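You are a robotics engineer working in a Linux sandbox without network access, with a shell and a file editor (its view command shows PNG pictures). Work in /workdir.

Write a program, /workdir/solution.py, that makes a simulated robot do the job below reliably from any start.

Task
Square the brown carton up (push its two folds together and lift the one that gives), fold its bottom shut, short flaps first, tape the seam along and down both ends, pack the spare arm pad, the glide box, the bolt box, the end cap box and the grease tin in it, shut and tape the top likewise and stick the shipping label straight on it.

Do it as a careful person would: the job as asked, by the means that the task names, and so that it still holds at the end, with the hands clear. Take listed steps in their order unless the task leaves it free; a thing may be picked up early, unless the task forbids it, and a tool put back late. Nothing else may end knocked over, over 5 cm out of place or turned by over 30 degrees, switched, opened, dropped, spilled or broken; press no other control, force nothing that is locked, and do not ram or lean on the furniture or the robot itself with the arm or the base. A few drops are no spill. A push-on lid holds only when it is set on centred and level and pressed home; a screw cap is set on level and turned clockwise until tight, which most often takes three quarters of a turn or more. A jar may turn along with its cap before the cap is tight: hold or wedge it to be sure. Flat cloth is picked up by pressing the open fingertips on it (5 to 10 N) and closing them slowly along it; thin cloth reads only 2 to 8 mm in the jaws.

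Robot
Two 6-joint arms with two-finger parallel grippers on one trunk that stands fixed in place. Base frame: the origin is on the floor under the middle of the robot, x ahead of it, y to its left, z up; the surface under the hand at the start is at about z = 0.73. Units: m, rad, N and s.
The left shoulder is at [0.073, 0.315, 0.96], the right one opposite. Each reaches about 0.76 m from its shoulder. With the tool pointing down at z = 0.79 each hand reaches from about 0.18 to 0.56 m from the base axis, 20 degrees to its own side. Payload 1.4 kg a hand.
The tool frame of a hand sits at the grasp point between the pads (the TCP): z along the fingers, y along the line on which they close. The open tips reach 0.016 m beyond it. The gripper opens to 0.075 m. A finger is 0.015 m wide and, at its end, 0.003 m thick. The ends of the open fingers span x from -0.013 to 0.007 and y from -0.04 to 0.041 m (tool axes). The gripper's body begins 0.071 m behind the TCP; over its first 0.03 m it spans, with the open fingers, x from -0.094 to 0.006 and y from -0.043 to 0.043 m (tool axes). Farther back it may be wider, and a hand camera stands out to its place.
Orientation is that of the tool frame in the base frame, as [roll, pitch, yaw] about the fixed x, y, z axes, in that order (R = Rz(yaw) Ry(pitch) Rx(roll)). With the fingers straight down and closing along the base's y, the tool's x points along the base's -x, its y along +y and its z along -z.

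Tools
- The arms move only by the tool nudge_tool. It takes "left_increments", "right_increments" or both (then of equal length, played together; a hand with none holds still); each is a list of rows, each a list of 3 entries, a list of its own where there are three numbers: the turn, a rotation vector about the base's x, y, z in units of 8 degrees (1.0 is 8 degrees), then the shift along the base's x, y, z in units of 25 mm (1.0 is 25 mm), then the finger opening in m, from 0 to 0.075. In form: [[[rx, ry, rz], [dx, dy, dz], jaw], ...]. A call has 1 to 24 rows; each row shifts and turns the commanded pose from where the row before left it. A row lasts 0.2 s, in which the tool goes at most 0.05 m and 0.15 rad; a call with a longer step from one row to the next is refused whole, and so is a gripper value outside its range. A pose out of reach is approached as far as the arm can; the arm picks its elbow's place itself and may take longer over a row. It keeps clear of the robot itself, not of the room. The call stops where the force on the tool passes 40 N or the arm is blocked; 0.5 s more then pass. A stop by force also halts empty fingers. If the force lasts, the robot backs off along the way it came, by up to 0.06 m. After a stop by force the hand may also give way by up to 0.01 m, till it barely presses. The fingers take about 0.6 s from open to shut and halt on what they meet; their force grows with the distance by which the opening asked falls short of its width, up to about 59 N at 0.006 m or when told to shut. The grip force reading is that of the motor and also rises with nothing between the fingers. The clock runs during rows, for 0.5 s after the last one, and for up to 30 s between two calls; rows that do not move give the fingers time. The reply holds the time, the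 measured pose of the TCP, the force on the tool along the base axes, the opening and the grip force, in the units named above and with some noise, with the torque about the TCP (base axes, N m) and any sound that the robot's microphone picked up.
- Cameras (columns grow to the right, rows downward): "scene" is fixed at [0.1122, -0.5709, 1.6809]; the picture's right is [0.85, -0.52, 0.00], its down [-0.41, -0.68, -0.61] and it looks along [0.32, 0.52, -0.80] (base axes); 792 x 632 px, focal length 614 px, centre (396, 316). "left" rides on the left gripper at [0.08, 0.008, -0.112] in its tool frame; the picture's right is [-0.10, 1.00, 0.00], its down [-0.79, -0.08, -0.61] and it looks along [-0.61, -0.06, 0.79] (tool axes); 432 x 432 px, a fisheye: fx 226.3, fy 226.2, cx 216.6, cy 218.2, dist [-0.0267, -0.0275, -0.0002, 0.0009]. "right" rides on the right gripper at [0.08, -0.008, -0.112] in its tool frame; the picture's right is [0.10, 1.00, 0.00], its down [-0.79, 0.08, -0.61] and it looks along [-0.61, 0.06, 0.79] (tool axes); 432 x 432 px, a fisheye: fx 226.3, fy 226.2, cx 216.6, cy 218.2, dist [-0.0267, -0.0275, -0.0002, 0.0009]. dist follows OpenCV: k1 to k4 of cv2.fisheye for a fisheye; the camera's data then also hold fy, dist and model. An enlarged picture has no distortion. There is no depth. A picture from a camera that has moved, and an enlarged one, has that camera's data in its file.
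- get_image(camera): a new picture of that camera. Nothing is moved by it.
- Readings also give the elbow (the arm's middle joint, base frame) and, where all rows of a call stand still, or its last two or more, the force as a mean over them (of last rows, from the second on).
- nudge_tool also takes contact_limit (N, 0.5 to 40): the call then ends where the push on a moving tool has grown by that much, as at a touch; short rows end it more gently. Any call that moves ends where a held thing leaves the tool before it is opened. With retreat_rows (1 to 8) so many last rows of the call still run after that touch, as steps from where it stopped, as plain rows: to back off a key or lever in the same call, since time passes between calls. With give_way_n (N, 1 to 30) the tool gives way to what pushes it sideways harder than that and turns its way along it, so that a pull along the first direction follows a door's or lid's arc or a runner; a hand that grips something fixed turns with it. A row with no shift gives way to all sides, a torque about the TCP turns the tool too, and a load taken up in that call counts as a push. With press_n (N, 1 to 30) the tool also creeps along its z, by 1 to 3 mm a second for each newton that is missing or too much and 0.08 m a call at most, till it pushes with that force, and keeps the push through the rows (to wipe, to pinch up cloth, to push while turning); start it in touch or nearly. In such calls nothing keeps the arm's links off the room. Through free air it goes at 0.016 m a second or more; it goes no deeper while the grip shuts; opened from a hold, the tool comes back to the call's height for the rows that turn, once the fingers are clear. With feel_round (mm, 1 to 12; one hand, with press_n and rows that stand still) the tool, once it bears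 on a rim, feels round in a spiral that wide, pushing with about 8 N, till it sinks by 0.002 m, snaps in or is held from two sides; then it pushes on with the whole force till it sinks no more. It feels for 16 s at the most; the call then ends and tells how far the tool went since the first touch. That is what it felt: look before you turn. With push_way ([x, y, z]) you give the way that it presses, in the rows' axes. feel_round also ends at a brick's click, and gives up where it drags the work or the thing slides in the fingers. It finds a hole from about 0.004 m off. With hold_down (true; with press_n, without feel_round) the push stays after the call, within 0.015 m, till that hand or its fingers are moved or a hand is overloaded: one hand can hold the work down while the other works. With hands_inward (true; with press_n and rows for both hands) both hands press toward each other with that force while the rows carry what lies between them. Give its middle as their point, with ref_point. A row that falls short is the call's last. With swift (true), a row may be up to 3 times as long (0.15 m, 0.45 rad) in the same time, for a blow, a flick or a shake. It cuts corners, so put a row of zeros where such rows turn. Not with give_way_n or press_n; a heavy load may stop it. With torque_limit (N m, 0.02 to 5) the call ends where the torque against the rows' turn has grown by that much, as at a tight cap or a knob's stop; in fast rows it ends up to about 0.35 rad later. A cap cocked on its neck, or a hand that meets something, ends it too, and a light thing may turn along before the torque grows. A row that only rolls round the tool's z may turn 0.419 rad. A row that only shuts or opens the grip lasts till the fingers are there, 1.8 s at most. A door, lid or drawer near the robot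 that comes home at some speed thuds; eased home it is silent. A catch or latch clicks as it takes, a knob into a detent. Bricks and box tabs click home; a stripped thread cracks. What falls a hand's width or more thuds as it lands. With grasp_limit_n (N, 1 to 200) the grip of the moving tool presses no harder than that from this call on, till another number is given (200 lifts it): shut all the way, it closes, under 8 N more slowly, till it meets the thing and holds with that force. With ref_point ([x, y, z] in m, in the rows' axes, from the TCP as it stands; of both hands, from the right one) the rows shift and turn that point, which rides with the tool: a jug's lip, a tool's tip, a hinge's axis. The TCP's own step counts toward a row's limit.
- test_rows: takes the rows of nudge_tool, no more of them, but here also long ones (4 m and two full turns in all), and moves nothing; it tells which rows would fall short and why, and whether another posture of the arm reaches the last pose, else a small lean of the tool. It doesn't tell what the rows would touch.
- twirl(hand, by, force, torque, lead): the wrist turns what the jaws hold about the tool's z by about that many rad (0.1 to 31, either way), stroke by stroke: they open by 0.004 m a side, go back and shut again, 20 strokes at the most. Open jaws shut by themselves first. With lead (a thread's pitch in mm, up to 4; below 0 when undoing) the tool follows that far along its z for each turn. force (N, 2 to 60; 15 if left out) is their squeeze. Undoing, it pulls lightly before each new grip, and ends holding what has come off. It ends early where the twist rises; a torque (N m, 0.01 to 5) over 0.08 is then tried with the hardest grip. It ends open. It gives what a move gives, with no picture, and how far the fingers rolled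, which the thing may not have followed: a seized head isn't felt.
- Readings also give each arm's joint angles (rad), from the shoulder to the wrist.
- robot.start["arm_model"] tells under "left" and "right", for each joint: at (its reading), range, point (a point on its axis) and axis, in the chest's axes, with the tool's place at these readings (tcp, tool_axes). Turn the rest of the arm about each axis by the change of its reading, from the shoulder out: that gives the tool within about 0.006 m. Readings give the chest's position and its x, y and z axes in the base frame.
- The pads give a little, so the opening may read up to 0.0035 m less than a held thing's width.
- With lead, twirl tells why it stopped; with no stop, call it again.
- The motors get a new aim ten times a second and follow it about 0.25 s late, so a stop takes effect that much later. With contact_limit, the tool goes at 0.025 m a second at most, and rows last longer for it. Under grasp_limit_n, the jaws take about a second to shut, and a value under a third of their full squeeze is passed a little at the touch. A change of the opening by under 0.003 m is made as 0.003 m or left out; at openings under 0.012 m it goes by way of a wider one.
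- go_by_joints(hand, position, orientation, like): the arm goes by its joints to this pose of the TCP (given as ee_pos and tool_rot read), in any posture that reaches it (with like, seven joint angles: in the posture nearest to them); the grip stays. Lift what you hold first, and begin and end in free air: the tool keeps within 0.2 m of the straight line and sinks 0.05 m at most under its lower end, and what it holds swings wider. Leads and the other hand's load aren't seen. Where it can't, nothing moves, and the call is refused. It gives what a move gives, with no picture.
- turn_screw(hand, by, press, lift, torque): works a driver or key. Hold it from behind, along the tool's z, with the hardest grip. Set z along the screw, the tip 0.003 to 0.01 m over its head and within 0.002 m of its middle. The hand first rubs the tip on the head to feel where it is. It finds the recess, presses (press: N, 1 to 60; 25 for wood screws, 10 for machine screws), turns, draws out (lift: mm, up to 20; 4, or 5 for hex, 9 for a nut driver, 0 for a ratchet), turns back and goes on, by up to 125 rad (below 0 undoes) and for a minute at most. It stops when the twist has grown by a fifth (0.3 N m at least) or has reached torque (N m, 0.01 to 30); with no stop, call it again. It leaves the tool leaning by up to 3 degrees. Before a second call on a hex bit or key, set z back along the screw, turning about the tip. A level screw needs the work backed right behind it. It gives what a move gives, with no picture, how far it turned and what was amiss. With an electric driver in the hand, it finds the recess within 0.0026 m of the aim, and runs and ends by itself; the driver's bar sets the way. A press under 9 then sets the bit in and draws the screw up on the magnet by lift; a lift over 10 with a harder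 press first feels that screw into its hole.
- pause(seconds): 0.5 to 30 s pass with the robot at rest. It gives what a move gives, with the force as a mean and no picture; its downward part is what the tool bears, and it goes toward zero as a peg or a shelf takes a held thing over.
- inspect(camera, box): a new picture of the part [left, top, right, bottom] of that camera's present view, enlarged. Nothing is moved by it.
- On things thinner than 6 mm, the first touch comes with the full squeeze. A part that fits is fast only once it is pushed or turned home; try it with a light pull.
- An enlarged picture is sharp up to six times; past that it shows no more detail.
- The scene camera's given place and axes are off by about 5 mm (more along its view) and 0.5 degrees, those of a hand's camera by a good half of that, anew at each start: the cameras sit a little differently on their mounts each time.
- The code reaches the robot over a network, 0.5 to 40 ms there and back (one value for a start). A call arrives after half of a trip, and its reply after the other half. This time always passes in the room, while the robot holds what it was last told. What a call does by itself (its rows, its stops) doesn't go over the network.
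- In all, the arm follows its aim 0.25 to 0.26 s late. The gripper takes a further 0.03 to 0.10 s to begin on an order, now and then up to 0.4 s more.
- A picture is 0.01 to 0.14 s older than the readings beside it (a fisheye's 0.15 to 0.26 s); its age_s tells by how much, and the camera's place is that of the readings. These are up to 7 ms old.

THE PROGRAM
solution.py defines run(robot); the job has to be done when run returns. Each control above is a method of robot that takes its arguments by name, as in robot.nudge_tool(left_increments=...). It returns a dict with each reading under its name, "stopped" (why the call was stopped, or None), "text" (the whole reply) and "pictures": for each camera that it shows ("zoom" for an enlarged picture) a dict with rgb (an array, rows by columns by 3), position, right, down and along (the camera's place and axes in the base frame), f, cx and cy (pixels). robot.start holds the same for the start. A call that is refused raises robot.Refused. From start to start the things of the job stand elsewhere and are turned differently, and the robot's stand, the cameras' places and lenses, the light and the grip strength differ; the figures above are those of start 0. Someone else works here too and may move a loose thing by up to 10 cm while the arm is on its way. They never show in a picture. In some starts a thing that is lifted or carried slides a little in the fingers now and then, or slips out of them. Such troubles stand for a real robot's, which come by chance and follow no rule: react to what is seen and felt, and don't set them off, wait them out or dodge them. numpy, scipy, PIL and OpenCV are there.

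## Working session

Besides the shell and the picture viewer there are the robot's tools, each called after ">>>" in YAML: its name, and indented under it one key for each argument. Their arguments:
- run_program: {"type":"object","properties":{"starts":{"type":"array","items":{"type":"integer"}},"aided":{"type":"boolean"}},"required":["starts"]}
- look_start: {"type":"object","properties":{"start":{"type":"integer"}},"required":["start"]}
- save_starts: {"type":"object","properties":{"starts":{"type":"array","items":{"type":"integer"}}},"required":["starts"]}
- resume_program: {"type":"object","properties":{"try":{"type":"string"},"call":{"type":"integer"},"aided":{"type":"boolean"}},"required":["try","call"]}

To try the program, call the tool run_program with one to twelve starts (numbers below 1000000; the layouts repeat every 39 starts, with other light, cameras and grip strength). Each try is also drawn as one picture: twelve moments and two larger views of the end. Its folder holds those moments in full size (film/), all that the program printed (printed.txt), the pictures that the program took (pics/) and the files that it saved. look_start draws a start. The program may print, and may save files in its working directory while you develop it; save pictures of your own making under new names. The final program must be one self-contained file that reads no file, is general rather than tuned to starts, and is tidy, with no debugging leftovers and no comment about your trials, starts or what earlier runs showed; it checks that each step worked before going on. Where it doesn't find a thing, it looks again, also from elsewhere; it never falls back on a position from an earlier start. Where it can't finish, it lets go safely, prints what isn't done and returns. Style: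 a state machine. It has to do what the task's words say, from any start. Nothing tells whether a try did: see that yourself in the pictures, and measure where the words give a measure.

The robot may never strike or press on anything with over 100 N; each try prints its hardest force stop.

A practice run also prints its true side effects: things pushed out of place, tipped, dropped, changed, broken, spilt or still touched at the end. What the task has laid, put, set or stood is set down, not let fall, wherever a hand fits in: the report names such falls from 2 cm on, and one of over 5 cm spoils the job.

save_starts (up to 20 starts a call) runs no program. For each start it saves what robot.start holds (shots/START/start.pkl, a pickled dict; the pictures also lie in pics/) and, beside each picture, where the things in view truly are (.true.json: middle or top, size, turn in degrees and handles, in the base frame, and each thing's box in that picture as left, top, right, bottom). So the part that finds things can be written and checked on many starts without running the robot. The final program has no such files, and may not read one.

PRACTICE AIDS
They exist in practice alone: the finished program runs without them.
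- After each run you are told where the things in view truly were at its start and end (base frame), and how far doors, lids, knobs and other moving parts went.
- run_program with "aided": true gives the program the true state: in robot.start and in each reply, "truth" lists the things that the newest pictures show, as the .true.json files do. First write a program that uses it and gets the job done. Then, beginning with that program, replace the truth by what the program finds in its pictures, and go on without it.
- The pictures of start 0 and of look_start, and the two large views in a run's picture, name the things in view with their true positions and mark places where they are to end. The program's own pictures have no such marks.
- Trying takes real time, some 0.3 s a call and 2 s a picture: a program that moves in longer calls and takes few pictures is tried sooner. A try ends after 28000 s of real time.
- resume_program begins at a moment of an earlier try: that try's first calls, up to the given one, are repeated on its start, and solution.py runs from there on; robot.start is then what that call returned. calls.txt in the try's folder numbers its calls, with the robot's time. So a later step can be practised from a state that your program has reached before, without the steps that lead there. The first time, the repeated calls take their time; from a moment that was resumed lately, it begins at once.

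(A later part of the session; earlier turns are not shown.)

>>> resume_program:
  try: "076_start2"
  call: 514
  aided: true

```text
start 2: the program ran to its end; ended at 1049 s after 216 calls; force stops 0; side effects: none; picture: runs/077_start2/film.png
truly, at the start (base frame, m): brown carton middle [0.418, 0.022, 0.732], turned -82.0 degrees; spare arm pad middle [0.763, 0.298, 0.754], turned -86.0 degrees; brown carton inside top [0.374, 0.016, 0.818], turned -82.0 degrees; glide box middle [0.551, 0.322, 0.761], turned -86.0 degrees; bolt box middle [0.645, 0.334, 0.757], turned -86.0 degrees; end cap box middle [0.558, 0.227, 0.759], turned 4.0 degrees; grease tin middle [0.662, 0.24, 0.757], turned -86.0 degrees; shipping label middle [0.533, -0.491, 0.817], turned -86.0 degrees; brown carton back bottom flap middle [0.347, -0.159, 0.742], turned to 0.0 degrees (shut 90.0, open 0.0); brown carton back wall middle [0.44, -0.146, 0.742], turned to 178.0 degrees (shut 90.0, open 0.0); brown carton front bottom flap middle [0.325, 0.01, 0.732], turned to 0.0 degrees (shut 90.0, open 0.0); brown carton left bottom flap middle [0.324, 0.045, 0.739], turned to 0.0 degrees (shut 90.0, open 0.0); teal work t-shirt middle [0.477, 0.622, 0.774], its own corners (two of the hem, then the upper outer ends) [[0.383, 0.614, 0.734], [0.488, 0.642, 0.732], [0.397, 0.494, 0.742], [0.408, 0.682, 0.731]], the middle of its top edge [0.588, 0.59, 0.734], 12% lying open; brown carton left wall middle [0.413, 0.057, 0.739], turned to 2.0 degrees (shut 90.0, open 0.0); brown carton back top flap middle [0.533, -0.134, 0.742], turned to 0.0 degrees (shut 90.0, open 0.0); brown carton front top flap middle [0.511, 0.035, 0.732], turned to 0.0 degrees (shut 90.0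, open 0.0)
truly, at the end (base frame, m): brown carton middle [0.486, -0.137, 0.782], turned -176.0 degrees; shipping label middle [0.481, -0.086, 0.835], turned -87.0 degrees; red tape gun middle [0.504, -0.335, 0.771], turned 5.0 degrees; packing board middle [0.515, -0.423, 0.736], turned -86.0 degrees; label feeder middle [0.561, -0.489, 0.779], turned -86.0 degrees; teal work t-shirt middle [0.477, 0.622, 0.774], its own corners (two of the hem, then the upper outer ends) [[0.383, 0.614, 0.734], [0.488, 0.642, 0.732], [0.397, 0.494, 0.742], [0.408, 0.682, 0.731]], the middle of its top edge [0.588, 0.59, 0.734], 12% lying open; brown carton front top flap middle [0.483, -0.094, 0.833], turned to 90.4 degrees (shut 90.0, open 0.0); brown carton right top flap middle [0.4, -0.056, 0.827], turned to 93.4 degrees (shut 90.0, open 0.0); brown carton right wall middle [0.357, -0.059, 0.782], turned to 89.5 degrees (shut 90.0, open 0.0)
truly, parts that move: brown carton back bottom flap turns from 90 (shut) to 0 (open) degrees: 0 at the start, 0 to 90.4 on the way, 90 at the end; brown carton back wall turns from 90 (shut) to 0 (open) degrees: 178 at the start, 90.4 to 178 on the way, 90.5 at the end; brown carton front bottom flap turns from 90 (shut) to 0 (open) degrees: 0 at the start, 0 to 90.4 on the way, 90 at the end; brown carton left bottom flap turns from 90 (shut) to 0 (open) degrees: 0 at the start, 0 to 92.8 on the way, 89.7 at the end; brown carton left wall turns from 90 (shut) to 0 (open) degrees: 2 at the start, 2 to 89.6 on the way, 89.5 at the end; brown carton back top flap turns from 90 (shut) to 0 (open) degrees: 0 at the start, -3.7 to 90.5 on the way, 90.4 at the end; brown carton front top flap turns from 90 (shut) to 0 (open) degrees: 0 at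 the start, -2 to 90.5 on the way, 90.4 at the end; brown carton left top flap turns from 90 (shut) to 0 (open) degrees: -0 at the start, -0 to 141.1 on the way, 91.7 at the end
```

```bash
cd /workdir; dev/g 077
```

```text
518 carton met [0.56] at 0.457 -0.053 49 open 91 flaps 0/2/-3/-1 err [-0. 3. 0.7] -0.2
523    bend 136 147 T[0.457 -0.056 0.783] b-131 top -2/141/-2/139 F [-2 2 -3] [ 2 -1 -2]
525    bend 149 148 T[0.457 -0.056 0.783] b-131 top -2/141/-2/153 F [-2 2 -2] [ 2 -1 -2]
527    held T[0.457 -0.056 0.782] b-131 top -2/141/-2/153 F [-2 2 -1] [ 2 -1 -2]
532 carton met [0.58] at 0.459 -0.053 49 flaps 0/91/0/87 err [2.3 2.5 0.8] 0.1 top -2/86/-1/93
532 == fold_long t=777
536 carton met [0.51] at 0.458 -0.054 48 flaps -0/92/-2/86 err [1.2 1.2 0.7] -0.6 top -2/86/-1/93
540    stroke 34 10 tips 28 7 T[0.455 -0.056 0.782] b-130 top 11/86/23/93 F [-3 -5 -4] [ 2 3 -1]
545    stroke 30 50 tips 27 50 T[0.455 -0.056 0.782] b-130 top 48/87/22/93 F [-2 -4 -5] [ 2 3 -4]
548    stroke 50 52 tips 42 53 T[0.454 -0.056 0.782] b-130 top 51/88/37/93 F [-4 -4 -4] [ 2 3 -4]
551    stroke 90 90 tips 94 95 T[0.454 -0.056 0.782] b-130 top 90/90/90/93 F [ 1 -2 -7] [ 0 0 -5]
556 carton met [0.55] at 0.456 -0.056 50 flaps 54/90/54/90 err [1.2 0.2 0.7] -0.2 top 53/88/53/93
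556 == tape t=816
561 find met [0.55] gun at 0.378 -0.468 0.774 44 err 2.6 0.9 2.8 mm -0.5 deg
574 held met [0.43 0.43 0.47 0.17 0.13] moved [ 1.4 -1.2 2.2] turned [ 0.4 -0.2 -0.1] gun at 0.621 -0.187 0.939 -48 err 3.6 0.6 -0.1 mm -27.0 deg
574 carton met [0.69] at 0.455 -0.055 50 flaps 54/90/53/89 err [0. 1. 0.6] -0.0 top 53/88/53/93
581 held met [0.42 0.42 0.43 0.06 0.07] moved [ 0.2 -0.2 -1.1] turned [-0.2 0. 0.1] gun at 0.622 -0.188 0.940 -40 err 3.3 -1.2 -0.5 mm -27.6 deg
581 carton met [0.57] at 0.455 -0.053 50 flaps 91/90/92/90 err [0.1 3. 0.5] -0.2 top 90/88/90/93
586    ! nudge_tool {'heard': 'rip'}
588    ! nudge_tool {'heard': 'rip'}
590    ! nudge_tool {'heard': 'rip'}
591    ! nudge_tool {'heard': 'rip'}
595    ! nudge_tool {'heard': 'rip'}
597    ! nudge_tool {'heard': 'rip'}
600    ! nudge_tool {'heard': 'rip'}
602    ! nudge_tool {'heard': 'rip'}
603    ! nudge_tool {'heard': 'rip'}
605    ! nudge_tool {'heard': 'rip'}
610 held met [0.35 0.34 0.32 0.13 0.04] moved [ 0.2 0. -0.5] turned [-0.2 0.1 -0.4] gun at 0.483 -0.070 0.991 -47 err 1.1 1.1 -1.8 mm -4.3 deg
610 carton met [0.53] at 0.455 -0.055 49 flaps 90/90/91/90 err [0.2 1.3 0.7] -1.0 top 90/93/90/94
614    ! nudge_tool {'heard': 'rip'}
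616    ! nudge_tool {'heard': 'rip'}
617    ! nudge_tool {'heard': 'rip'}
620    ! nudge_tool {'heard': 'rip'}
622    ! nudge_tool {'heard': 'rip'}
625    ! nudge_tool {'heard': 'rip'}
632    ! nudge_tool {'heard': 'rip'}
634    ! nudge_tool {'heard': 'rip'}
635    ! nudge_tool {'heard': 'snap, rip'}
636    ! nudge_tool {'heard': 'snap, rip'}
636 taped rips 20 snaps 2
640    ! nudge_tool {'heard': 'snap'}
640 == lay_gun t=923
644 held met [0.24 0.26 0.24 0.04 0.03] moved [ 0.3 -0.6 -5.2] turned [-0.1 -2.8 0.4] gun at 0.376 -0.466 0.824 44 err 2.0 1.2 5.6 mm 0.5 deg
648    set r dp [3 2 8] F [ 0.5 0.3 -1.3] jaw 21.7
652 find met [0.48] gun at 0.380 -0.466 0.773 45 err 2.5 1.1 2.4 mm -0.2 deg
654 carton met [0.66] at 0.455 -0.052 50 flaps 91/90/91/90 err [0.2 2.7 0.6] -0.3 top 90/93/90/94
654 == turn_carton t=941
658 carton met [0.42 0.42] at 0.455 -0.051 51 flaps 91/90/91/90 err [1.1 4.5 0.6] 0.2 top 90/93/90/94
674 carton met [0.33 0.33] at 0.477 -0.047 94 flaps 92/90/89/90 err [0. 3.5 0.6] -0.1 top 90/92/90/93
675 == return_gun t=966
678 find met [0.51] gun at 0.379 -0.472 0.773 45 err 0.9 -4.2 1.9 mm 0.1 deg
687 held met [0.48] moved [ 1.6 1.1 -1.8] turned [0.1 2. 0.2] gun at 0.494 -0.336 0.818 5 err 0.3 0.3 1.9 mm 0.6 deg
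691    set r dp [3 1 4] F [ 0.1 -0.3 -2.4] jaw 21.7
695 find met [0.52] gun at 0.502 -0.337 0.771 5 err 2.1 -1.1 0.3 mm -0.3 deg
695 == label t=992
698 find met [0.66] label at 0.531 -0.495 0.819 5 err 0.1 -3.7 1.9 mm 0.6 deg
703    pinch r dp [ 6 -2 11] F [ 1.5 -0.6 -2.2] jaw 0.4
708 carton met [0.55] at 0.477 -0.049 94 flaps 92/90/89/90 err [0.2 1.7 0.6] -0.1 top 90/92/90/93
712    over T[0.477 -0.050 0.782] b-86 top 90/92/90/93 F [ 0 -1 -2] [1 0 0]
714    down T[0.477 -0.051 0.782] b-86 top 90/92/90/93 F [ 0 -1 -2] [0 0 0]
716 == press_label t=1026
719 find met [0.48] label at 0.479 -0.087 0.838 2 err -0.3 -0.0 2.8 mm -1.0 deg
730 carton met [0.57] at 0.477 -0.053 94 flaps 92/90/89/90 err [-0.3 -2.6 0.5] 0.3 top 90/92/90/93
730 == None t=1049
```

View /workdir/runs/077_start2/film.png

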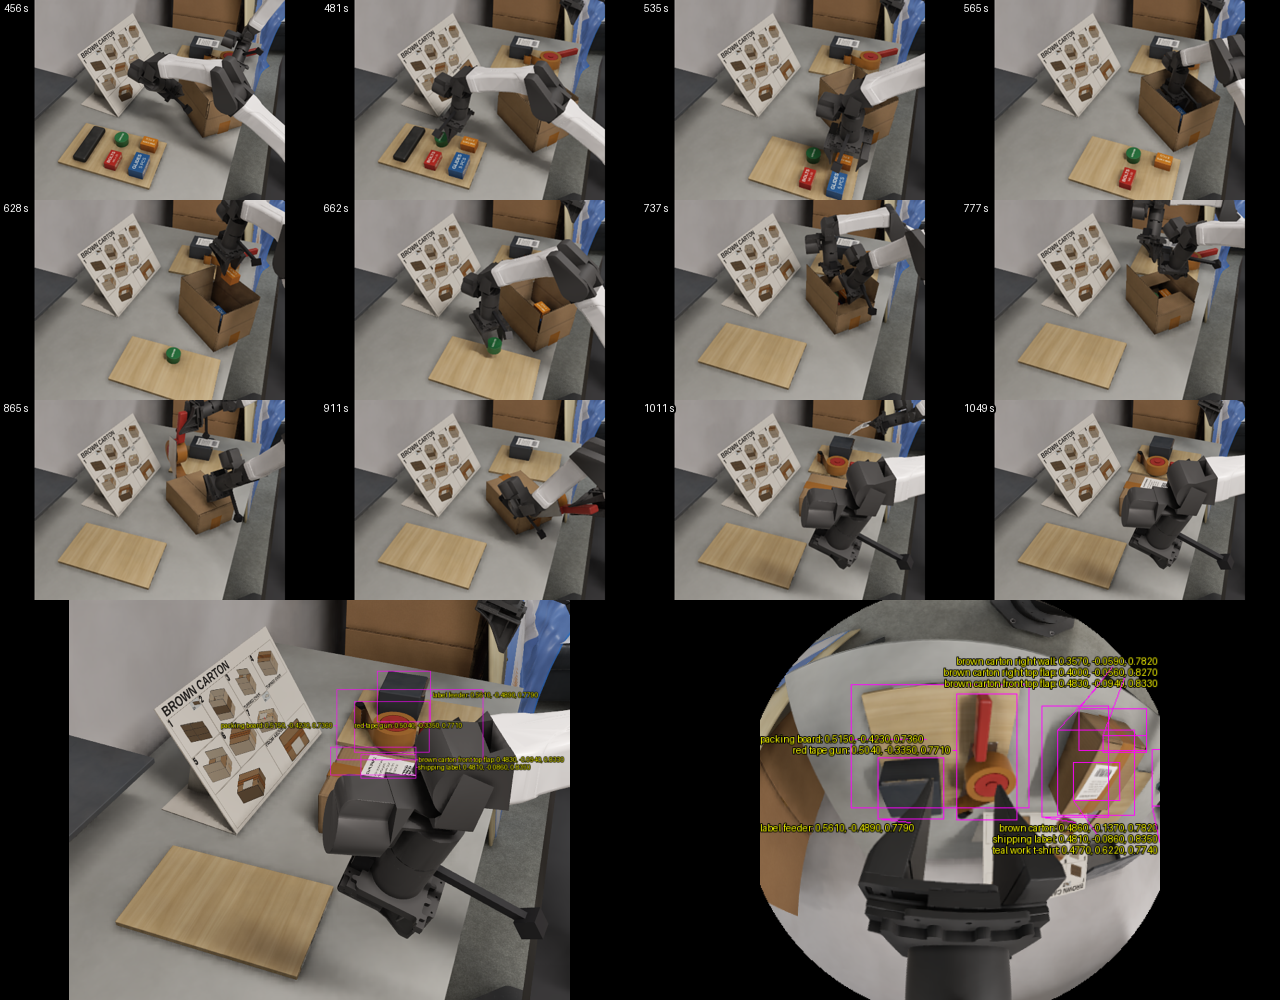

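```bash
cd /workdir; wc -l src/*.py; ls dev; ls runs | tail -8; cat dev/build.py
```

```text
   315 src/arms.py
    57 src/body.py
   236 src/eyes.py
   120 src/geometry.py
   749 src/job.py
   118 src/poses.py
   108 src/shapes.py
   262 src/vision.py
  1965 total
body.py
build.py
cams.pkl
carton.py
common.py
d1.py
dd
dry.py
e1.py
e10.py
e11.py
e12.py
e13.py
e14.py
e15.py
e16.py
e17.py
e2.py
e3.py
e4.py
e5.py
e6.py
e7.py
e8.py
e9.py
eye0.py
f1.py
fit1.py
fit2.py
g
gun.py
job0.py
job1.py
job2.py
kin.py
l
lab.py
layouts.py
map.py
mk.py
montage.py
ov.py
p
q.py
rig0.py
s1.py
s2.py
s3.py
s4.py
s5.py
scan1.py
scan10.py
scan11.py
scan2.py
scan3.py
scan4.py
scan5.py
scan6.py
scan7.py
scan8.py
scan9.py
spy.py
sub.py
t1.py
t10.py
t11.py
t12.py
t13.py
t14.py
t2.py
t20.py
t21.py
t22.py
t23.py
t24.py
t25.py
t3.py
t4.py
t5.py
t6.py
t7.py
t8.py
t9.py
truth.py
v
x_probe.py
x_probe2.py
x_probe3.py
x_pull.py
072_start19
073_start19
073_start2
073_start5
074_start2
075_start2
076_start2
077_start2
"""build.py final | build.py [stop=STATE] [resume=RUN:STATE] [NAME=python] [extra=file]"""
import sys,glob,pickle,base64,os
R='/workdir/'; args=dict(a.split('=',1) for a in sys.argv[1:] if '=' in a)
src=''.join(open(R+'src/%s.py'%f).read() for f in('head','geometry','shapes','body','vision','arms','eyes','poses','job') if os.path.exists(R+'src/%s.py'%f))
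if 'final' in sys.argv: src=''.join(l for l in src.splitlines(True) if not l.rstrip().endswith('# dev'))
else:
    src+=open(R+'dev/common.py').read()+open(R+'dev/spy.py').read()+'STOP=%r\nSTATE=None\n'%args.pop('stop',None)
    if 'resume' in args:
        run,name=args.pop('resume').split(':'); run=glob.glob(R+'runs/%s*'%run)[0]; st=pickle.load(open(run+'/marks.pkl','rb'))[name]
        src+='STATE=pickle.loads(base64.b64decode(%r))\n'%base64.b64encode(pickle.dumps(st)); src+='array=np.array;METAS=%r\n'%{c:{k:v for k,v in p.items() if k!='rgb'}|{'shape':p['rgb'].shape} for c,p in pickle.load(open(R+'shots/%s/start.pkl'%run.split('start')[-1],'rb'))['pictures'].items()}; print('resume',os.path.basename(run),'call',st['n'])
    if 'extra' in args: src+=open(args.pop('extra')).read()
    src+=''.join('%s=%s\n'%kv for kv in args.items())
compile(src,'solution.py','exec'); open(R+'solution.py','w').write(src)
```

```bash
cd /workdir; sed -n 1,420p src/job.py
```

```text
# ---------------------------------------------------------------- the job

LEANS = range(4, 60, 2)
TUBE_X, PIVOT, RETRIES = 0.548, 0.036, 0
SHUT = dict(left=0, right=0)
# For each thing that is picked up: its width between the jaws, its weight and the squeeze that it bears.
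HANDLING = {'gun': (0.022, 4.3, 200), 'spare arm pad': (0.05, 2.0, 20), 'glide box': (0.05, 2.4, 12),
            'bolt box': (0.04, 1.0, 12), 'end cap box': (0.04, 2.0, 12), 'grease tin': (0.052, 1.0, 12)}
# The load goes in as two stacks in the middle, out of the flaps' way. For each thing: its place in the carton, and
# the hand's lean and offset on it with which both the wrist and the camera clear the short flaps.
PACKING = {'spare arm pad': ((0.034, -0.02, 0.0), 14, 0.006), 'glide box': ((-0.034, -0.007, 0.0), 7, 0.01),
           'bolt box': ((0.034, -0.003, 0.024), 0, 0.006), 'end cap box': ((-0.034, -0.002, 0.038), 7, 0.011),
           'grease tin': ((0.034, -0.002, 0.054), 0, 0.002)}


def packing_grips(name):
    """The ways to hold a thing across its width."""
    (body,), (_, lean, offset) = SHAPES[name], PACKING[name]
    grip = tool((offset, 0, 2 * body.half[2] + 0.002), (np.tan(lean * DEG), 0, -1), -X)
    return [turn(a * DEG * Z) @ grip for a in range(0, 360, 45 if body.disc else 180)]


class Job:
    """The states of the job: each does one step, checks it and names the next."""

    def __init__(self, robot):
        self.arms = Arms(robot)
        self.eyes = Eyes(robot, self.arms)
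        self.home, self.packed, self.tries = {}, [], Counter()

    def travel(self, goals, jaws=None):
        held = [self.arms[hand].held.name for hand in HANDS if self.arms[hand].held]
        self.arms.travel(goals, self.eyes.parts(*held), jaws)

    def park(self, *hands):
        self.travel({hand: park(hand) for hand in hands})

    def look_at_carton(self, *hands, **unsure):
        views = self.eyes.overlook(self.eyes.carton.middle()[:3, 3], 0.3) + self.eyes.look(*hands)
        return self.eyes.find_carton(views, **unsure)

    def look_at_flaps(self, which, **expected):
        self.expect(**expected)
        views = self.eyes.overlook(self.eyes.carton.middle()[:3, 3], 0.3) + self.eyes.look(*HANDS)
        self.eyes.find_carton(views, flaps=0.05)
        return self.eyes.find_flaps(views, which)

    def go_to_carton(self, goals, jaws, **unsure):
        """Takes the hands to the carton, and finds it from there, where it should still be."""
        before = self.eyes.carton.place
        self.travel(goals, jaws)
        if pieces_between(before, self.look_at_carton(*HANDS, **unsure).place, 0.025, 0.2) > 1:
            raise Trouble('the carton has been moved')
        return self.eyes.carton

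    def look_at(self, name, *hands, sure=True):
        return self.eyes.find(name, self.eyes.overlook(self.eyes.things[name][:3, 3], 0.25) + self.eyes.look(*hands), sure)

    def look_at_board(self, guess, *hands):
        """Finds the order board near a guess; what lies on it has gone along."""
        things = self.eyes.things
        before, things['order board'] = things['order board'], guess
        board = self.look_at('order board', *hands, sure=False)
        things.update({name: board @ inv(before) @ things[name] for name in ITEMS[len(self.packed):]})
        return board

    def expect(self, **changes):
        """Notes what a move should have made of the carton, for the next look to start from."""
        self.eyes.carton = self.eyes.carton._replace(**changes)

    def corridor(self, x):
        """The place midway between the two boards at x, turned along them."""
        lines = []
        for name, side in (('order board', 1), ('packing board', -1)):
            board = self.eyes.things[name]
            slope = np.tan(heading(board))
            across = SHAPES[name][0].half[1] * np.hypot(1, slope)
            lines.append((board[1, 3] + slope * (x - board[0, 3]) - side * across, np.arctan(slope)))
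        return level(x, *np.mean(lines, 0))

    def station(self):
        """Where the carton stands while it is shut and taped: there both hands get at its flaps and its seam."""
        x, y = 0.46 if self.packed else 0.42, np.clip(self.corridor(0.45)[1, 3], -0.05, 0.04)
        return level(x, y, (54 + 130 * y) * DEG)

    def gun_rest(self):
        """Where the gun lies between its uses: on its board and across the arm, so that it can be taken either way round."""
        things, rests = self.eyes.things, []
        for across in np.linspace(-0.005, 0.035, 9):
            x, y, z = apply(things['packing board'], (-0.115, across, BOARD + GUN_HEIGHT))
            bearing = np.arctan2(y - SHOULDER['right'][1], x - SHOULDER['right'][0])
            rests.append(level(x, y, bearing + 67 * DEG, z) @ shift(-SHAPES['gun'][0].pose[:3, 3] * [1, 1, 0]))
        return max(rests, key=lambda rest: min(clearance(moved(rest, GUN_BALLS), placed(things['feeder'], SHAPES['feeder'])), 0.01))

    def take(self, hand, name, grips):
        """Picks a thing up from above, by that one of the grips which the arm reaches best."""
        arms, arm = self.arms, self.arms[hand]
        width, weight, squeeze = HANDLING[name]
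        others = self.eyes.parts(name, 'order board', 'packing board')
        for _ in range(3):
            pose = self.eyes.things[name]
            grip = max(grips, key=lambda grip: arm.ease(pose @ grip, others))
            angles = arm.angles(pose @ grip)[0]
            jaw = max(np.linspace(0.075, min(width + 0.028, 0.075), 4), key=lambda jaw: min(clearance(arm.balls(angles, jaw), others), 0.002))
            self.travel({hand: arm.above(pose @ grip, 0.08)}, {hand: jaw})
            goal = self.look_at(name, hand) @ grip
            if pieces_between(pose @ grip, goal, 0.02, 0.25) == 1:
                break
        for height, step in ((0.04, 0.02), (0.0, 0.01)):
            arms.move({hand: raised(goal, height)}, step)
            say('down%.0f' % (jaw * 1000), hand)  # dev
            if np.linalg.norm((arms.pose(hand) - goal)[:3, 3] - height * Z) > 0.014:
                raise Trouble(f"the jaws don't get round the {name}")
            arms.settle(hand)
        arms.stay(5, jaws={hand: 0}, grasp_limit_n=squeeze)
        say('grip', hand)  # dev
        if abs(arms.opening(hand) - width) > 0.006:
            raise Trouble(f'the jaws missed the {name}')
        # The jaws have brought the thing to their middle; along and across them it has stayed where it was.
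        seat = shift(apply(inv(arms.pose(hand)), goal[:3, 3]) * (1, 0, 1)) @ inv(grip)
        arm.held = Held(name, seat, GUN_BALLS if name == 'gun' else cover(SHAPES[name][0]), weight)
        arms.move({hand: arm.above(arm.goal, 0.05)})

    def put(self, hand, pose, wider):
        """Sets down what a hand holds close over its place, and opens the jaws by so much."""
        arms, arm = self.arms, self.arms[hand]
        name, goal = arm.held.name, pose @ inv(arm.held.pose)
        arms.move({hand: raised(goal, 0.012)}, 0.018)
        arms.settle(hand)
        arms.move({hand: raised(goal, -0.003)}, 0.006)
        say('set', hand)  # dev
        self.eyes.things[name], arm.held, arm.point = pose, None, TIP * Z
        arms.stay(3, jaws={hand: HANDLING[name][0] + wider})

    def put_gun(self, pose):
        arm = self.arms['right']
        self.travel(dict(right=arm.above(pose @ inv(arm.held.pose), 0.05)))
        self.eyes.find_held('right', self.eyes.overlook(pose[:3, 3], 0.25) + self.eyes.look('right'))
        self.put('right', pose, 0.028)
        self.arms.move(dict(right=arm.above(arm.goal, 0.08)))
        if pieces_between(self.look_at('gun', 'right'), pose, 0.03, 0.3) > 1:
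            raise Trouble("the gun doesn't lie where it was set")

    def haul(self, spots, start, goal, press):
        """Takes a thing over the table from start to goal by fingertips at spots(hand, place), which push as press() tells."""
        arms, hands = self.arms, list(press())

        def lags():
            return np.array([(arms[h].goal - arms.pose(h))[:3, 3] * [1, 1, 0] for h in hands])

        arms.play({h: [spots(h, start)] * 4 for h in hands}, pushes=press())
        count, at_rest, pulls = pieces_between(start, goal, 0.03, 0.15), lags(), np.zeros((len(hands), 3))
        for k in range(count + 4):
            places = [blend(start, goal, min(1, (k + i / 3) / count)) for i in (1, 2, 3)]
            arms.play({h: [spots(h, place) for place in places] for h in hands}, rest=0,
                      pushes={h: press()[h] + pull for h, pull in zip(hands, pulls)})
            note('  haul', lag=((lags() - at_rest) * 1000).round()[:, :2].ravel(), pull=pulls[:, :2].ravel())  # dev
            if k >= count - 1 and np.abs(lags() - at_rest).max() < 0.006:
                break
            # The harder a hand presses, the softer its wrist is sideways.
            pulls = np.clip(pulls + 380 / np.linalg.norm(press()[hands[0]]) * (lags() - at_rest), -6, 6)
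        arms.ease_off(*hands)

    def drag(self, hands, spots, start, goal, weight):
        """Drags a flat thing under fingertips that spots(hand, place, height) sets on it."""
        arms, press = self.arms, 3 + weight
        arms.move({h: [spots(h, start, 0.015), spots(h, start, -0.002)] for h in hands}, 0.012)
        ways = {h: (spots(h, goal, 0) - spots(h, start, 0))[:3, 3] * [1, 1, 0] for h in hands}
        pushes = {h: 0.28 * (press + weight) * way / max(np.linalg.norm(way), 0.02) - press * Z for h, way in ways.items()}
        self.haul(lambda h, place: spots(h, place, -0.002), start, goal, lambda: pushes)
        arms.move({h: arms[h].above(arms.pose(h), 0.06) for h in hands})

    def move_board(self, goal):
        """Drags the order board, with what lies on it, under a fingertip set where there is room."""
        arm, before, parts = self.arms['left'], self.eyes.things['order board'], self.eyes.parts('order board')
        spots = [np.sign(before[0, 0]) * vec(x, y, 0) for x in np.linspace(0, -0.075, 11) for y in (0, -0.012, 0.012)]
        spot = max(spots, key=lambda spot: min(clearance(moved(before, np.array([[*spot[:2], 0.03, 0]])), parts), 0.04))

        def tip(hand, place, height):
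            point = apply(place, spot + (BOARD + height) * Z)
            return arm.eased(lambda lean: slanted(hand, np.eye(4), point, lean, 0, Y if goal[1, 3] < 0.33 else -Y))

        self.travel(dict(left=tip('left', before, 0.06)), dict(left=0))
        start = self.look_at_board(before, 'left')
        if pieces_between(start, before, 0.012, 0.1) > 1:
            raise Trouble('the order board has been moved')
        self.drag(['left'], tip, start, goal, 4.5 + sum(HANDLING[name][1] for name in ITEMS[len(self.packed):]))
        if pieces_between(self.look_at_board(blend(start, goal, 0.7), 'left'), goal, 0.025, 0.3) > 1:
            raise Trouble("the order board didn't follow")

    def clasp(self, height, goal, goal_height):
        """Sets both hands' fingertips on the long walls of the standing carton. Returns their poses by place and height."""
        arms, place = self.arms, self.eyes.carton.place
        ends = ((place, height), (goal, goal_height))
        swings = {h: arms[h].easiest(lambda s: [on_long_wall(h, *end, s) for end in ends], sorted(range(-40, 75, 5), key=lambda s: abs(s - first)))
                  for h, first in (('left', 45), ('right', 20))}

        def tips(hand, place, height, out=0.0, spin=0):
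            return on_long_wall(hand, place, height, swings[hand] - SIDE[hand] * spin, out)

        place = self.go_to_carton({h: tips(h, place, height + 0.02, 0.03) for h in HANDS}, SHUT, flaps=0.05).place
        arms.move({h: tips(h, place, height, 0.015) for h in HANDS})
        arms.settle(*HANDS)
        arms.move({h: tips(h, place, height) for h in HANDS}, 0.008)
        return tips

    def inward(self, force):
        """Pushes of the two hands toward each other."""
        way = unit(self.arms.tip('right') - self.arms.tip('left'))
        return dict(left=force * way, right=-force * way)

    def unclasp(self):
        arms, out = self.arms, self.inward(-0.025)
        arms.ease_off(*HANDS)
        arms.move({h: [shift(out[h] + up * Z) @ arms[h].goal for up in (0.003, 0.03)] for h in HANDS})

    def slide(self, goal, slack=1):
        """Slides the standing carton to a place, unless it is there."""
        for _ in range(3):
            if pieces_between(self.eyes.carton.place, goal, 0.012 * slack, 0.09 * slack) == 1:
                return
            height = 0.08 if self.eyes.carton.stance == ON_BOTTOM else 0.15
            tips = self.clasp(height, goal, height)
            self.haul(lambda h, place: tips(h, place, height), self.eyes.carton.place, goal, lambda: self.inward(8))
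            self.unclasp()
            self.expect(place=goal)
            self.look_at_carton(*HANDS, flaps=0.05)
        if pieces_between(self.eyes.carton.place, goal, 0.025, 0.17) > 1:
            raise Trouble("the carton doesn't slide to its place")

    def survey(self):
        """Finds everything, and learns from the same pictures how arms and cameras stray."""
        arms, eyes = self.arms, self.eyes
        self.park(*HANDS)
        views = eyes.look(*CAMERAS)
        eyes.first_look(views)
        eyes.calibrate(views, (14, 10, 7, 5, 3))
        eyes.find_small_things(views)
        middle = eyes.carton.middle()[:3, 3]
        for view in SURVEY:
            self.travel({h: arms[h].eased(lambda more: survey_pose(h, middle, view, more), range(0, 50, 5)) for h in HANDS})
            views += eyes.look(*HANDS)
        self.travel({hand: park(hand) for hand in HANDS}, SHUT)
        for hand in HANDS:
            eyes.sight_fingertips(hand, views)
        for pose in (eyes.carton.middle(), eyes.things['order board'], eyes.things['packing board']):
            views += eyes.overlook(pose[:3, 3], 0.25)
        eyes.calibrate(views, (10, 7, 5, 3))
        eyes.find_small_things(views[:3] + views[-5:])
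        met = eyes.calibrate(views, (4, 3, 2, 1.5, 1.3))
        note('survey', met=met, views=views)  # dev
        if met < WELL_MET:
            raise Trouble("the pictures don't agree")
        return 'turn_gun'

    def turn_gun(self):
        """Turns the gun on its board, out of the carton's way and to where it can be taken for taping."""
        if not self.arms['right'].held:
            self.take('right', 'gun', [CARRYING_GRIP])
            self.home.setdefault('gun', self.eyes.things['gun'])
        self.put_gun(self.gun_rest())
        return 'centre'

    def centre(self):
        """Drags the flat carton to the middle between the boards, where there is room at both folds."""
        arms = self.arms
        place = self.look_at_carton().place
        goal = self.corridor(TUBE_X) @ shift(0, WIDTH / 2 - 0.004, 0)
        spots = dict(left=(-0.02, 0.07, 0.01), right=(-0.02, -0.13, 0.014))

        def tips(hand, place, height, lean=None):
            return slanted(hand, place, spots[hand] + height * Z, lean or leans[hand], 10)

        leans = {h: arms[h].easiest(lambda lean: [tips(h, p, 0.04, lean) for p in (place, goal)], LEANS) for h in HANDS}
        place = self.go_to_carton({h: tips(h, place, 0.04) for h in HANDS}, SHUT).place
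        self.drag(HANDS, tips, place, shift(0.008 * X) @ goal, 1)
        self.expect(place=goal)
        if pieces_between(self.look_at_carton(*HANDS).place, goal, 0.02, 0.1) > 1:
            raise Trouble("the carton isn't between the boards")
        return 'squeeze'

    def at_fold(self, hand, place, y, z):
        """Shut fingertips beside the lying carton, toed in so that one corner of them meets its fold."""
        tilt, toe = dict(left=(24, 8), right=(16, -4))[hand]
        toed = place @ shift(-0.03, y, 0) @ turn(toe * DEG * Z)
        return self.arms[hand].eased(lambda lean: slanted(hand, toed, z * Z, lean, tilt), LEANS)

    def touch_down(self, place, spots):
        """Sets fingertips on the table beside the carton's folds, and tells where they are from its place."""
        arms = self.arms
        arms.move({h: self.at_fold(h, place, y, 0.02) for h, y in spots.items()})
        arms.settle(*spots)
        arms.move({h: self.at_fold(h, place, y, -0.002) for h, y in spots.items()}, 0.008)
        arms.stay(2, pushes={h: -3 * Z for h in spots})
        return {h: apply(inv(place), arms.tip(h)) for h in spots}

    def squeeze(self):
        """Pushes the folds together till the carton gives, and lifts the right one."""
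        arms, spots = self.arms, dict(left=LEFT_FOLD + 0.008, right=RIGHT_FOLD - 0.01)
        place = self.go_to_carton({h: self.at_fold(h, self.eyes.carton.place, spots[h], 0.035) for h in HANDS}, SHUT).place
        floor = self.touch_down(place, spots)['right'][2]

        def at(hand):
            return apply(inv(place), arms.tip(hand))

        # Only a push on the lower edge of the upper layer opens the carton: any higher or lower just tilts it.
        aim = floor + 0.012
        for _ in range(4):
            arms.move(dict(right=[self.at_fold('right', place, RIGHT_FOLD - out, aim) for out in (0.013, 0.008)]), 0.005,
                      pushes=dict(right=0 * Z))
            arms.move(dict(right=self.at_fold('right', place, RIGHT_FOLD + 0.009, aim)), 0.005)
            too_high = at('right')[2] - floor - 0.0102
            note('clamp', left=at('left') * 1000, right=at('right') * 1000, floor=floor * 1000, over=(at('right')[2] - floor) * 1000, span=(at('left') - at('right'))[1] * 1000)  # dev
            if abs(too_high) < 0.0018:
                break
            aim -= 0.8 * too_high
        stop, grip, across = at('left'), at('right'), place[:3, 1]

        def press(force, openings, step=0.008):
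            """Lifts the right fold under a push, and tells how much nearer the hands are than that push explains."""
            rights = [self.at_fold('right', place, *(grip + right_fold(a) + 0.00033 * force * Y)[1:]) for a in openings]
            arms.move(dict(left=self.at_fold('left', place, stop[1] - 0.00033 * force, stop[2] - 0.003), right=rights), step,
                      pushes=dict(left=-3 * Z - force * across, right=force * across))
            return np.linalg.norm(stop - grip) - np.linalg.norm(at('left') - at('right')) - 0.0008 * force

        most = min(17 + 4 * self.tries['squeeze'], 29)
        for force, opening in [(4, 2), (7, 3), (7, 11)] + [(force, 11) for force in np.linspace(10, most, most // 3 - 2)]:
            nearer = press(force, [opening])
            peek('f%d nearer %.1f' % (force, nearer * 1000))  # dev
            if nearer > 0.012:
                raise Trouble('a fingertip slipped off its fold')
        for force, opening in ((12, 16), (10, 22), (7, 35)):
            nearer = press(force, [opening])
        peek('gave nearer %.1f' % (nearer * 1000))  # dev
        if nearer > 0.009:
            press(4, (40, 45, 50), 0.012)
            press(2, range(55, 86, 5), 0.012)
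            peek('upright')  # dev
        press(0, range(80 if nearer > 0.009 else 30, 10, -10), 0.025)
        arms.ease_off(*HANDS)
        arms.move(dict(left=raised(arms.pose('left'), 0.04), right=shift(0.04 * Z - 0.015 * across) @ arms.pose('right')))
        guesses = [self.eyes.carton._replace(opening=a * DEG) for a in (4, 20)]
        if self.look_at_carton(*HANDS, guesses=guesses, opening=0.1).opening < 10 * DEG:
            raise Trouble("the carton didn't give")
        return 'square_up'

    def square_up(self):
        """Lifts the right fold till the carton is square, and on past that, so that it stays open."""
        arms, carton = self.arms, self.eyes.carton
        right, start = arms['right'], max(carton.opening / DEG - 5, 12)

        def held(place, opening, out=0.0):
            return right.eased(lambda lean: cradle(place, opening, lean, out), range(14, 60, 2))

        goals = dict(left=self.at_fold('left', carton.place, LEFT_FOLD + 0.008, 0.035), right=raised(held(carton.place, start, 0.02), 0.02))
        place = self.go_to_carton(goals, dict(left=0, right=CRADLE_JAW), opening=0.05).place
        stop = self.touch_down(place, dict(left=LEFT_FOLD + 0.008))['left']
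        arms.move(dict(right=held(place, start, 0.02)), 0.015)
        arms.move(dict(right=held(place, start, -0.005)), 0.01)
        place, across = place @ shift(0, stop[1] - LEFT_FOLD - 0.006, 0), place[:3, 1]
        arms.play(dict(right=[held(place, a) for a in np.arange(start + 3, 62, 4)]), pushes=dict(right=3 * across))
        arms.play(dict(right=[held(place, a) for a in range(62, 91, 4)]), pushes=dict(right=1.5 * across - 2 * Z))
        peek('ninety')  # dev
        arms.move(dict(left=self.at_fold('left', place, LEFT_FOLD + 0.006, 0.018), right=held(place, 90)), 0.008,
                  pushes=dict(left=0 * Z, right=1.5 * across - Z))
        place = place @ shift(0, np.clip(self.station()[1, 3] - place[1, 3], -0.16, 0), 0)
        arms.move(dict(left=self.at_fold('left', place, LEFT_FOLD + 0.004, 0.018), right=held(place, 90)), 0.012,
                  pushes=dict(left=-2.5 * across, right=2 * across - Z))
        self.expect(place=place, opening=np.pi / 2)
        carton = self.look_at_carton(*HANDS, opening=0.15)
        if carton.opening < 70 * DEG:
            raise Trouble('the right fold slipped out of the hand')
        place = carton.place
        arms.play(dict(right=[held(place, a) for a in range(91, 96)]), pushes=dict(right=2 * across - 6 * Z))
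        peek('shifted')  # dev
        arms.move(dict(left=self.at_fold('left', place, LEFT_FOLD + 0.06, 0.05)), pushes=dict(left=0 * Z))
        self.park('left')
        peek('alone')  # dev
        arms.play(dict(right=[held(place, a) for a in range(99, 115, 3)]), pushes=dict(right=across - 6 * Z))
        peek('114')  # dev
        arms.play(dict(right=[held(place, a) for a in range(116, 141, 4)]), pushes=dict(right=-2 * Z), rest=10)
        peek('over')  # dev
        arms.play(dict(right=[raised(held(place, a), 0.006) for a in range(136, 110, -4)]), pushes=dict(right=0 * Z), rest=0)
        arms.move(dict(right=right.above(held(place, 111), 0.06)), 0.015)
        guesses = [self.eyes.carton._replace(opening=a * DEG) for a in (25, 50, 75, 100)]
        if not 60 * DEG < self.look_at_carton(*HANDS, guesses=guesses, opening=0.15).opening < 115 * DEG:
            raise Trouble("the carton doesn't stay square")
        return 'stand_up'

    def stand_up(self):
        """Takes the tube by its two short bottom flaps and stands it at the station, bottom up."""
        arms, carton, end = self.arms, self.eyes.carton, self.station()
        slopes = {h: arms[h].easiest(lambda s: pinch(h, carton.middle(), carton.opening, s, -0.015), range(26, 70, 2), 0.06)
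                  for h in HANDS}
        carton = self.go_to_carton({h: pinch(h, carton.middle(), carton.opening, slopes[h], -0.015) for h in HANDS},
                                   dict(left=0.04, right=0.04), opening=0.1)
        for depth in (-0.01, PINCH_DEPTH):
            arms.move({h: pinch(h, carton.middle(), carton.opening, slopes[h], depth) for h in HANDS}, 0.012)
            arms.settle(*HANDS)
        arms.stay(5, jaws=SHUT, grasp_limit_n=20)
        say('pinch')  # dev
        start = level(*carton.middle()[:2, 3], heading(carton.place))

        def hold(hand, angle, lift):
            return pinch(hand, tipped(start, end, angle, lift), np.pi / 2, slopes[hand])

        def carry(stages):
            arms.move({h: [hold(h, *stage) for stage in stages] for h in HANDS})
            say('carried')  # dev
            peek('carried')  # dev
            if min(map(arms.opening, HANDS)) < 0.001:
                raise Trouble('a flap slipped out of the jaws')

        carry([(a, 0.015) for a in range(4, 45, 4)] + [(48, 0.008), (50, 0)])
        for hand in HANDS:
            arms.stay(2, jaws={hand: 0.016})
            slopes[hand] = arms[hand].easiest(lambda s: [pinch(hand, tipped(start, end, a, 0.01), np.pi / 2, s) for a in (50, 80, 90)],
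                                              sorted(range(-40, 28, 4), key=lambda s: abs(s + 24)))
```

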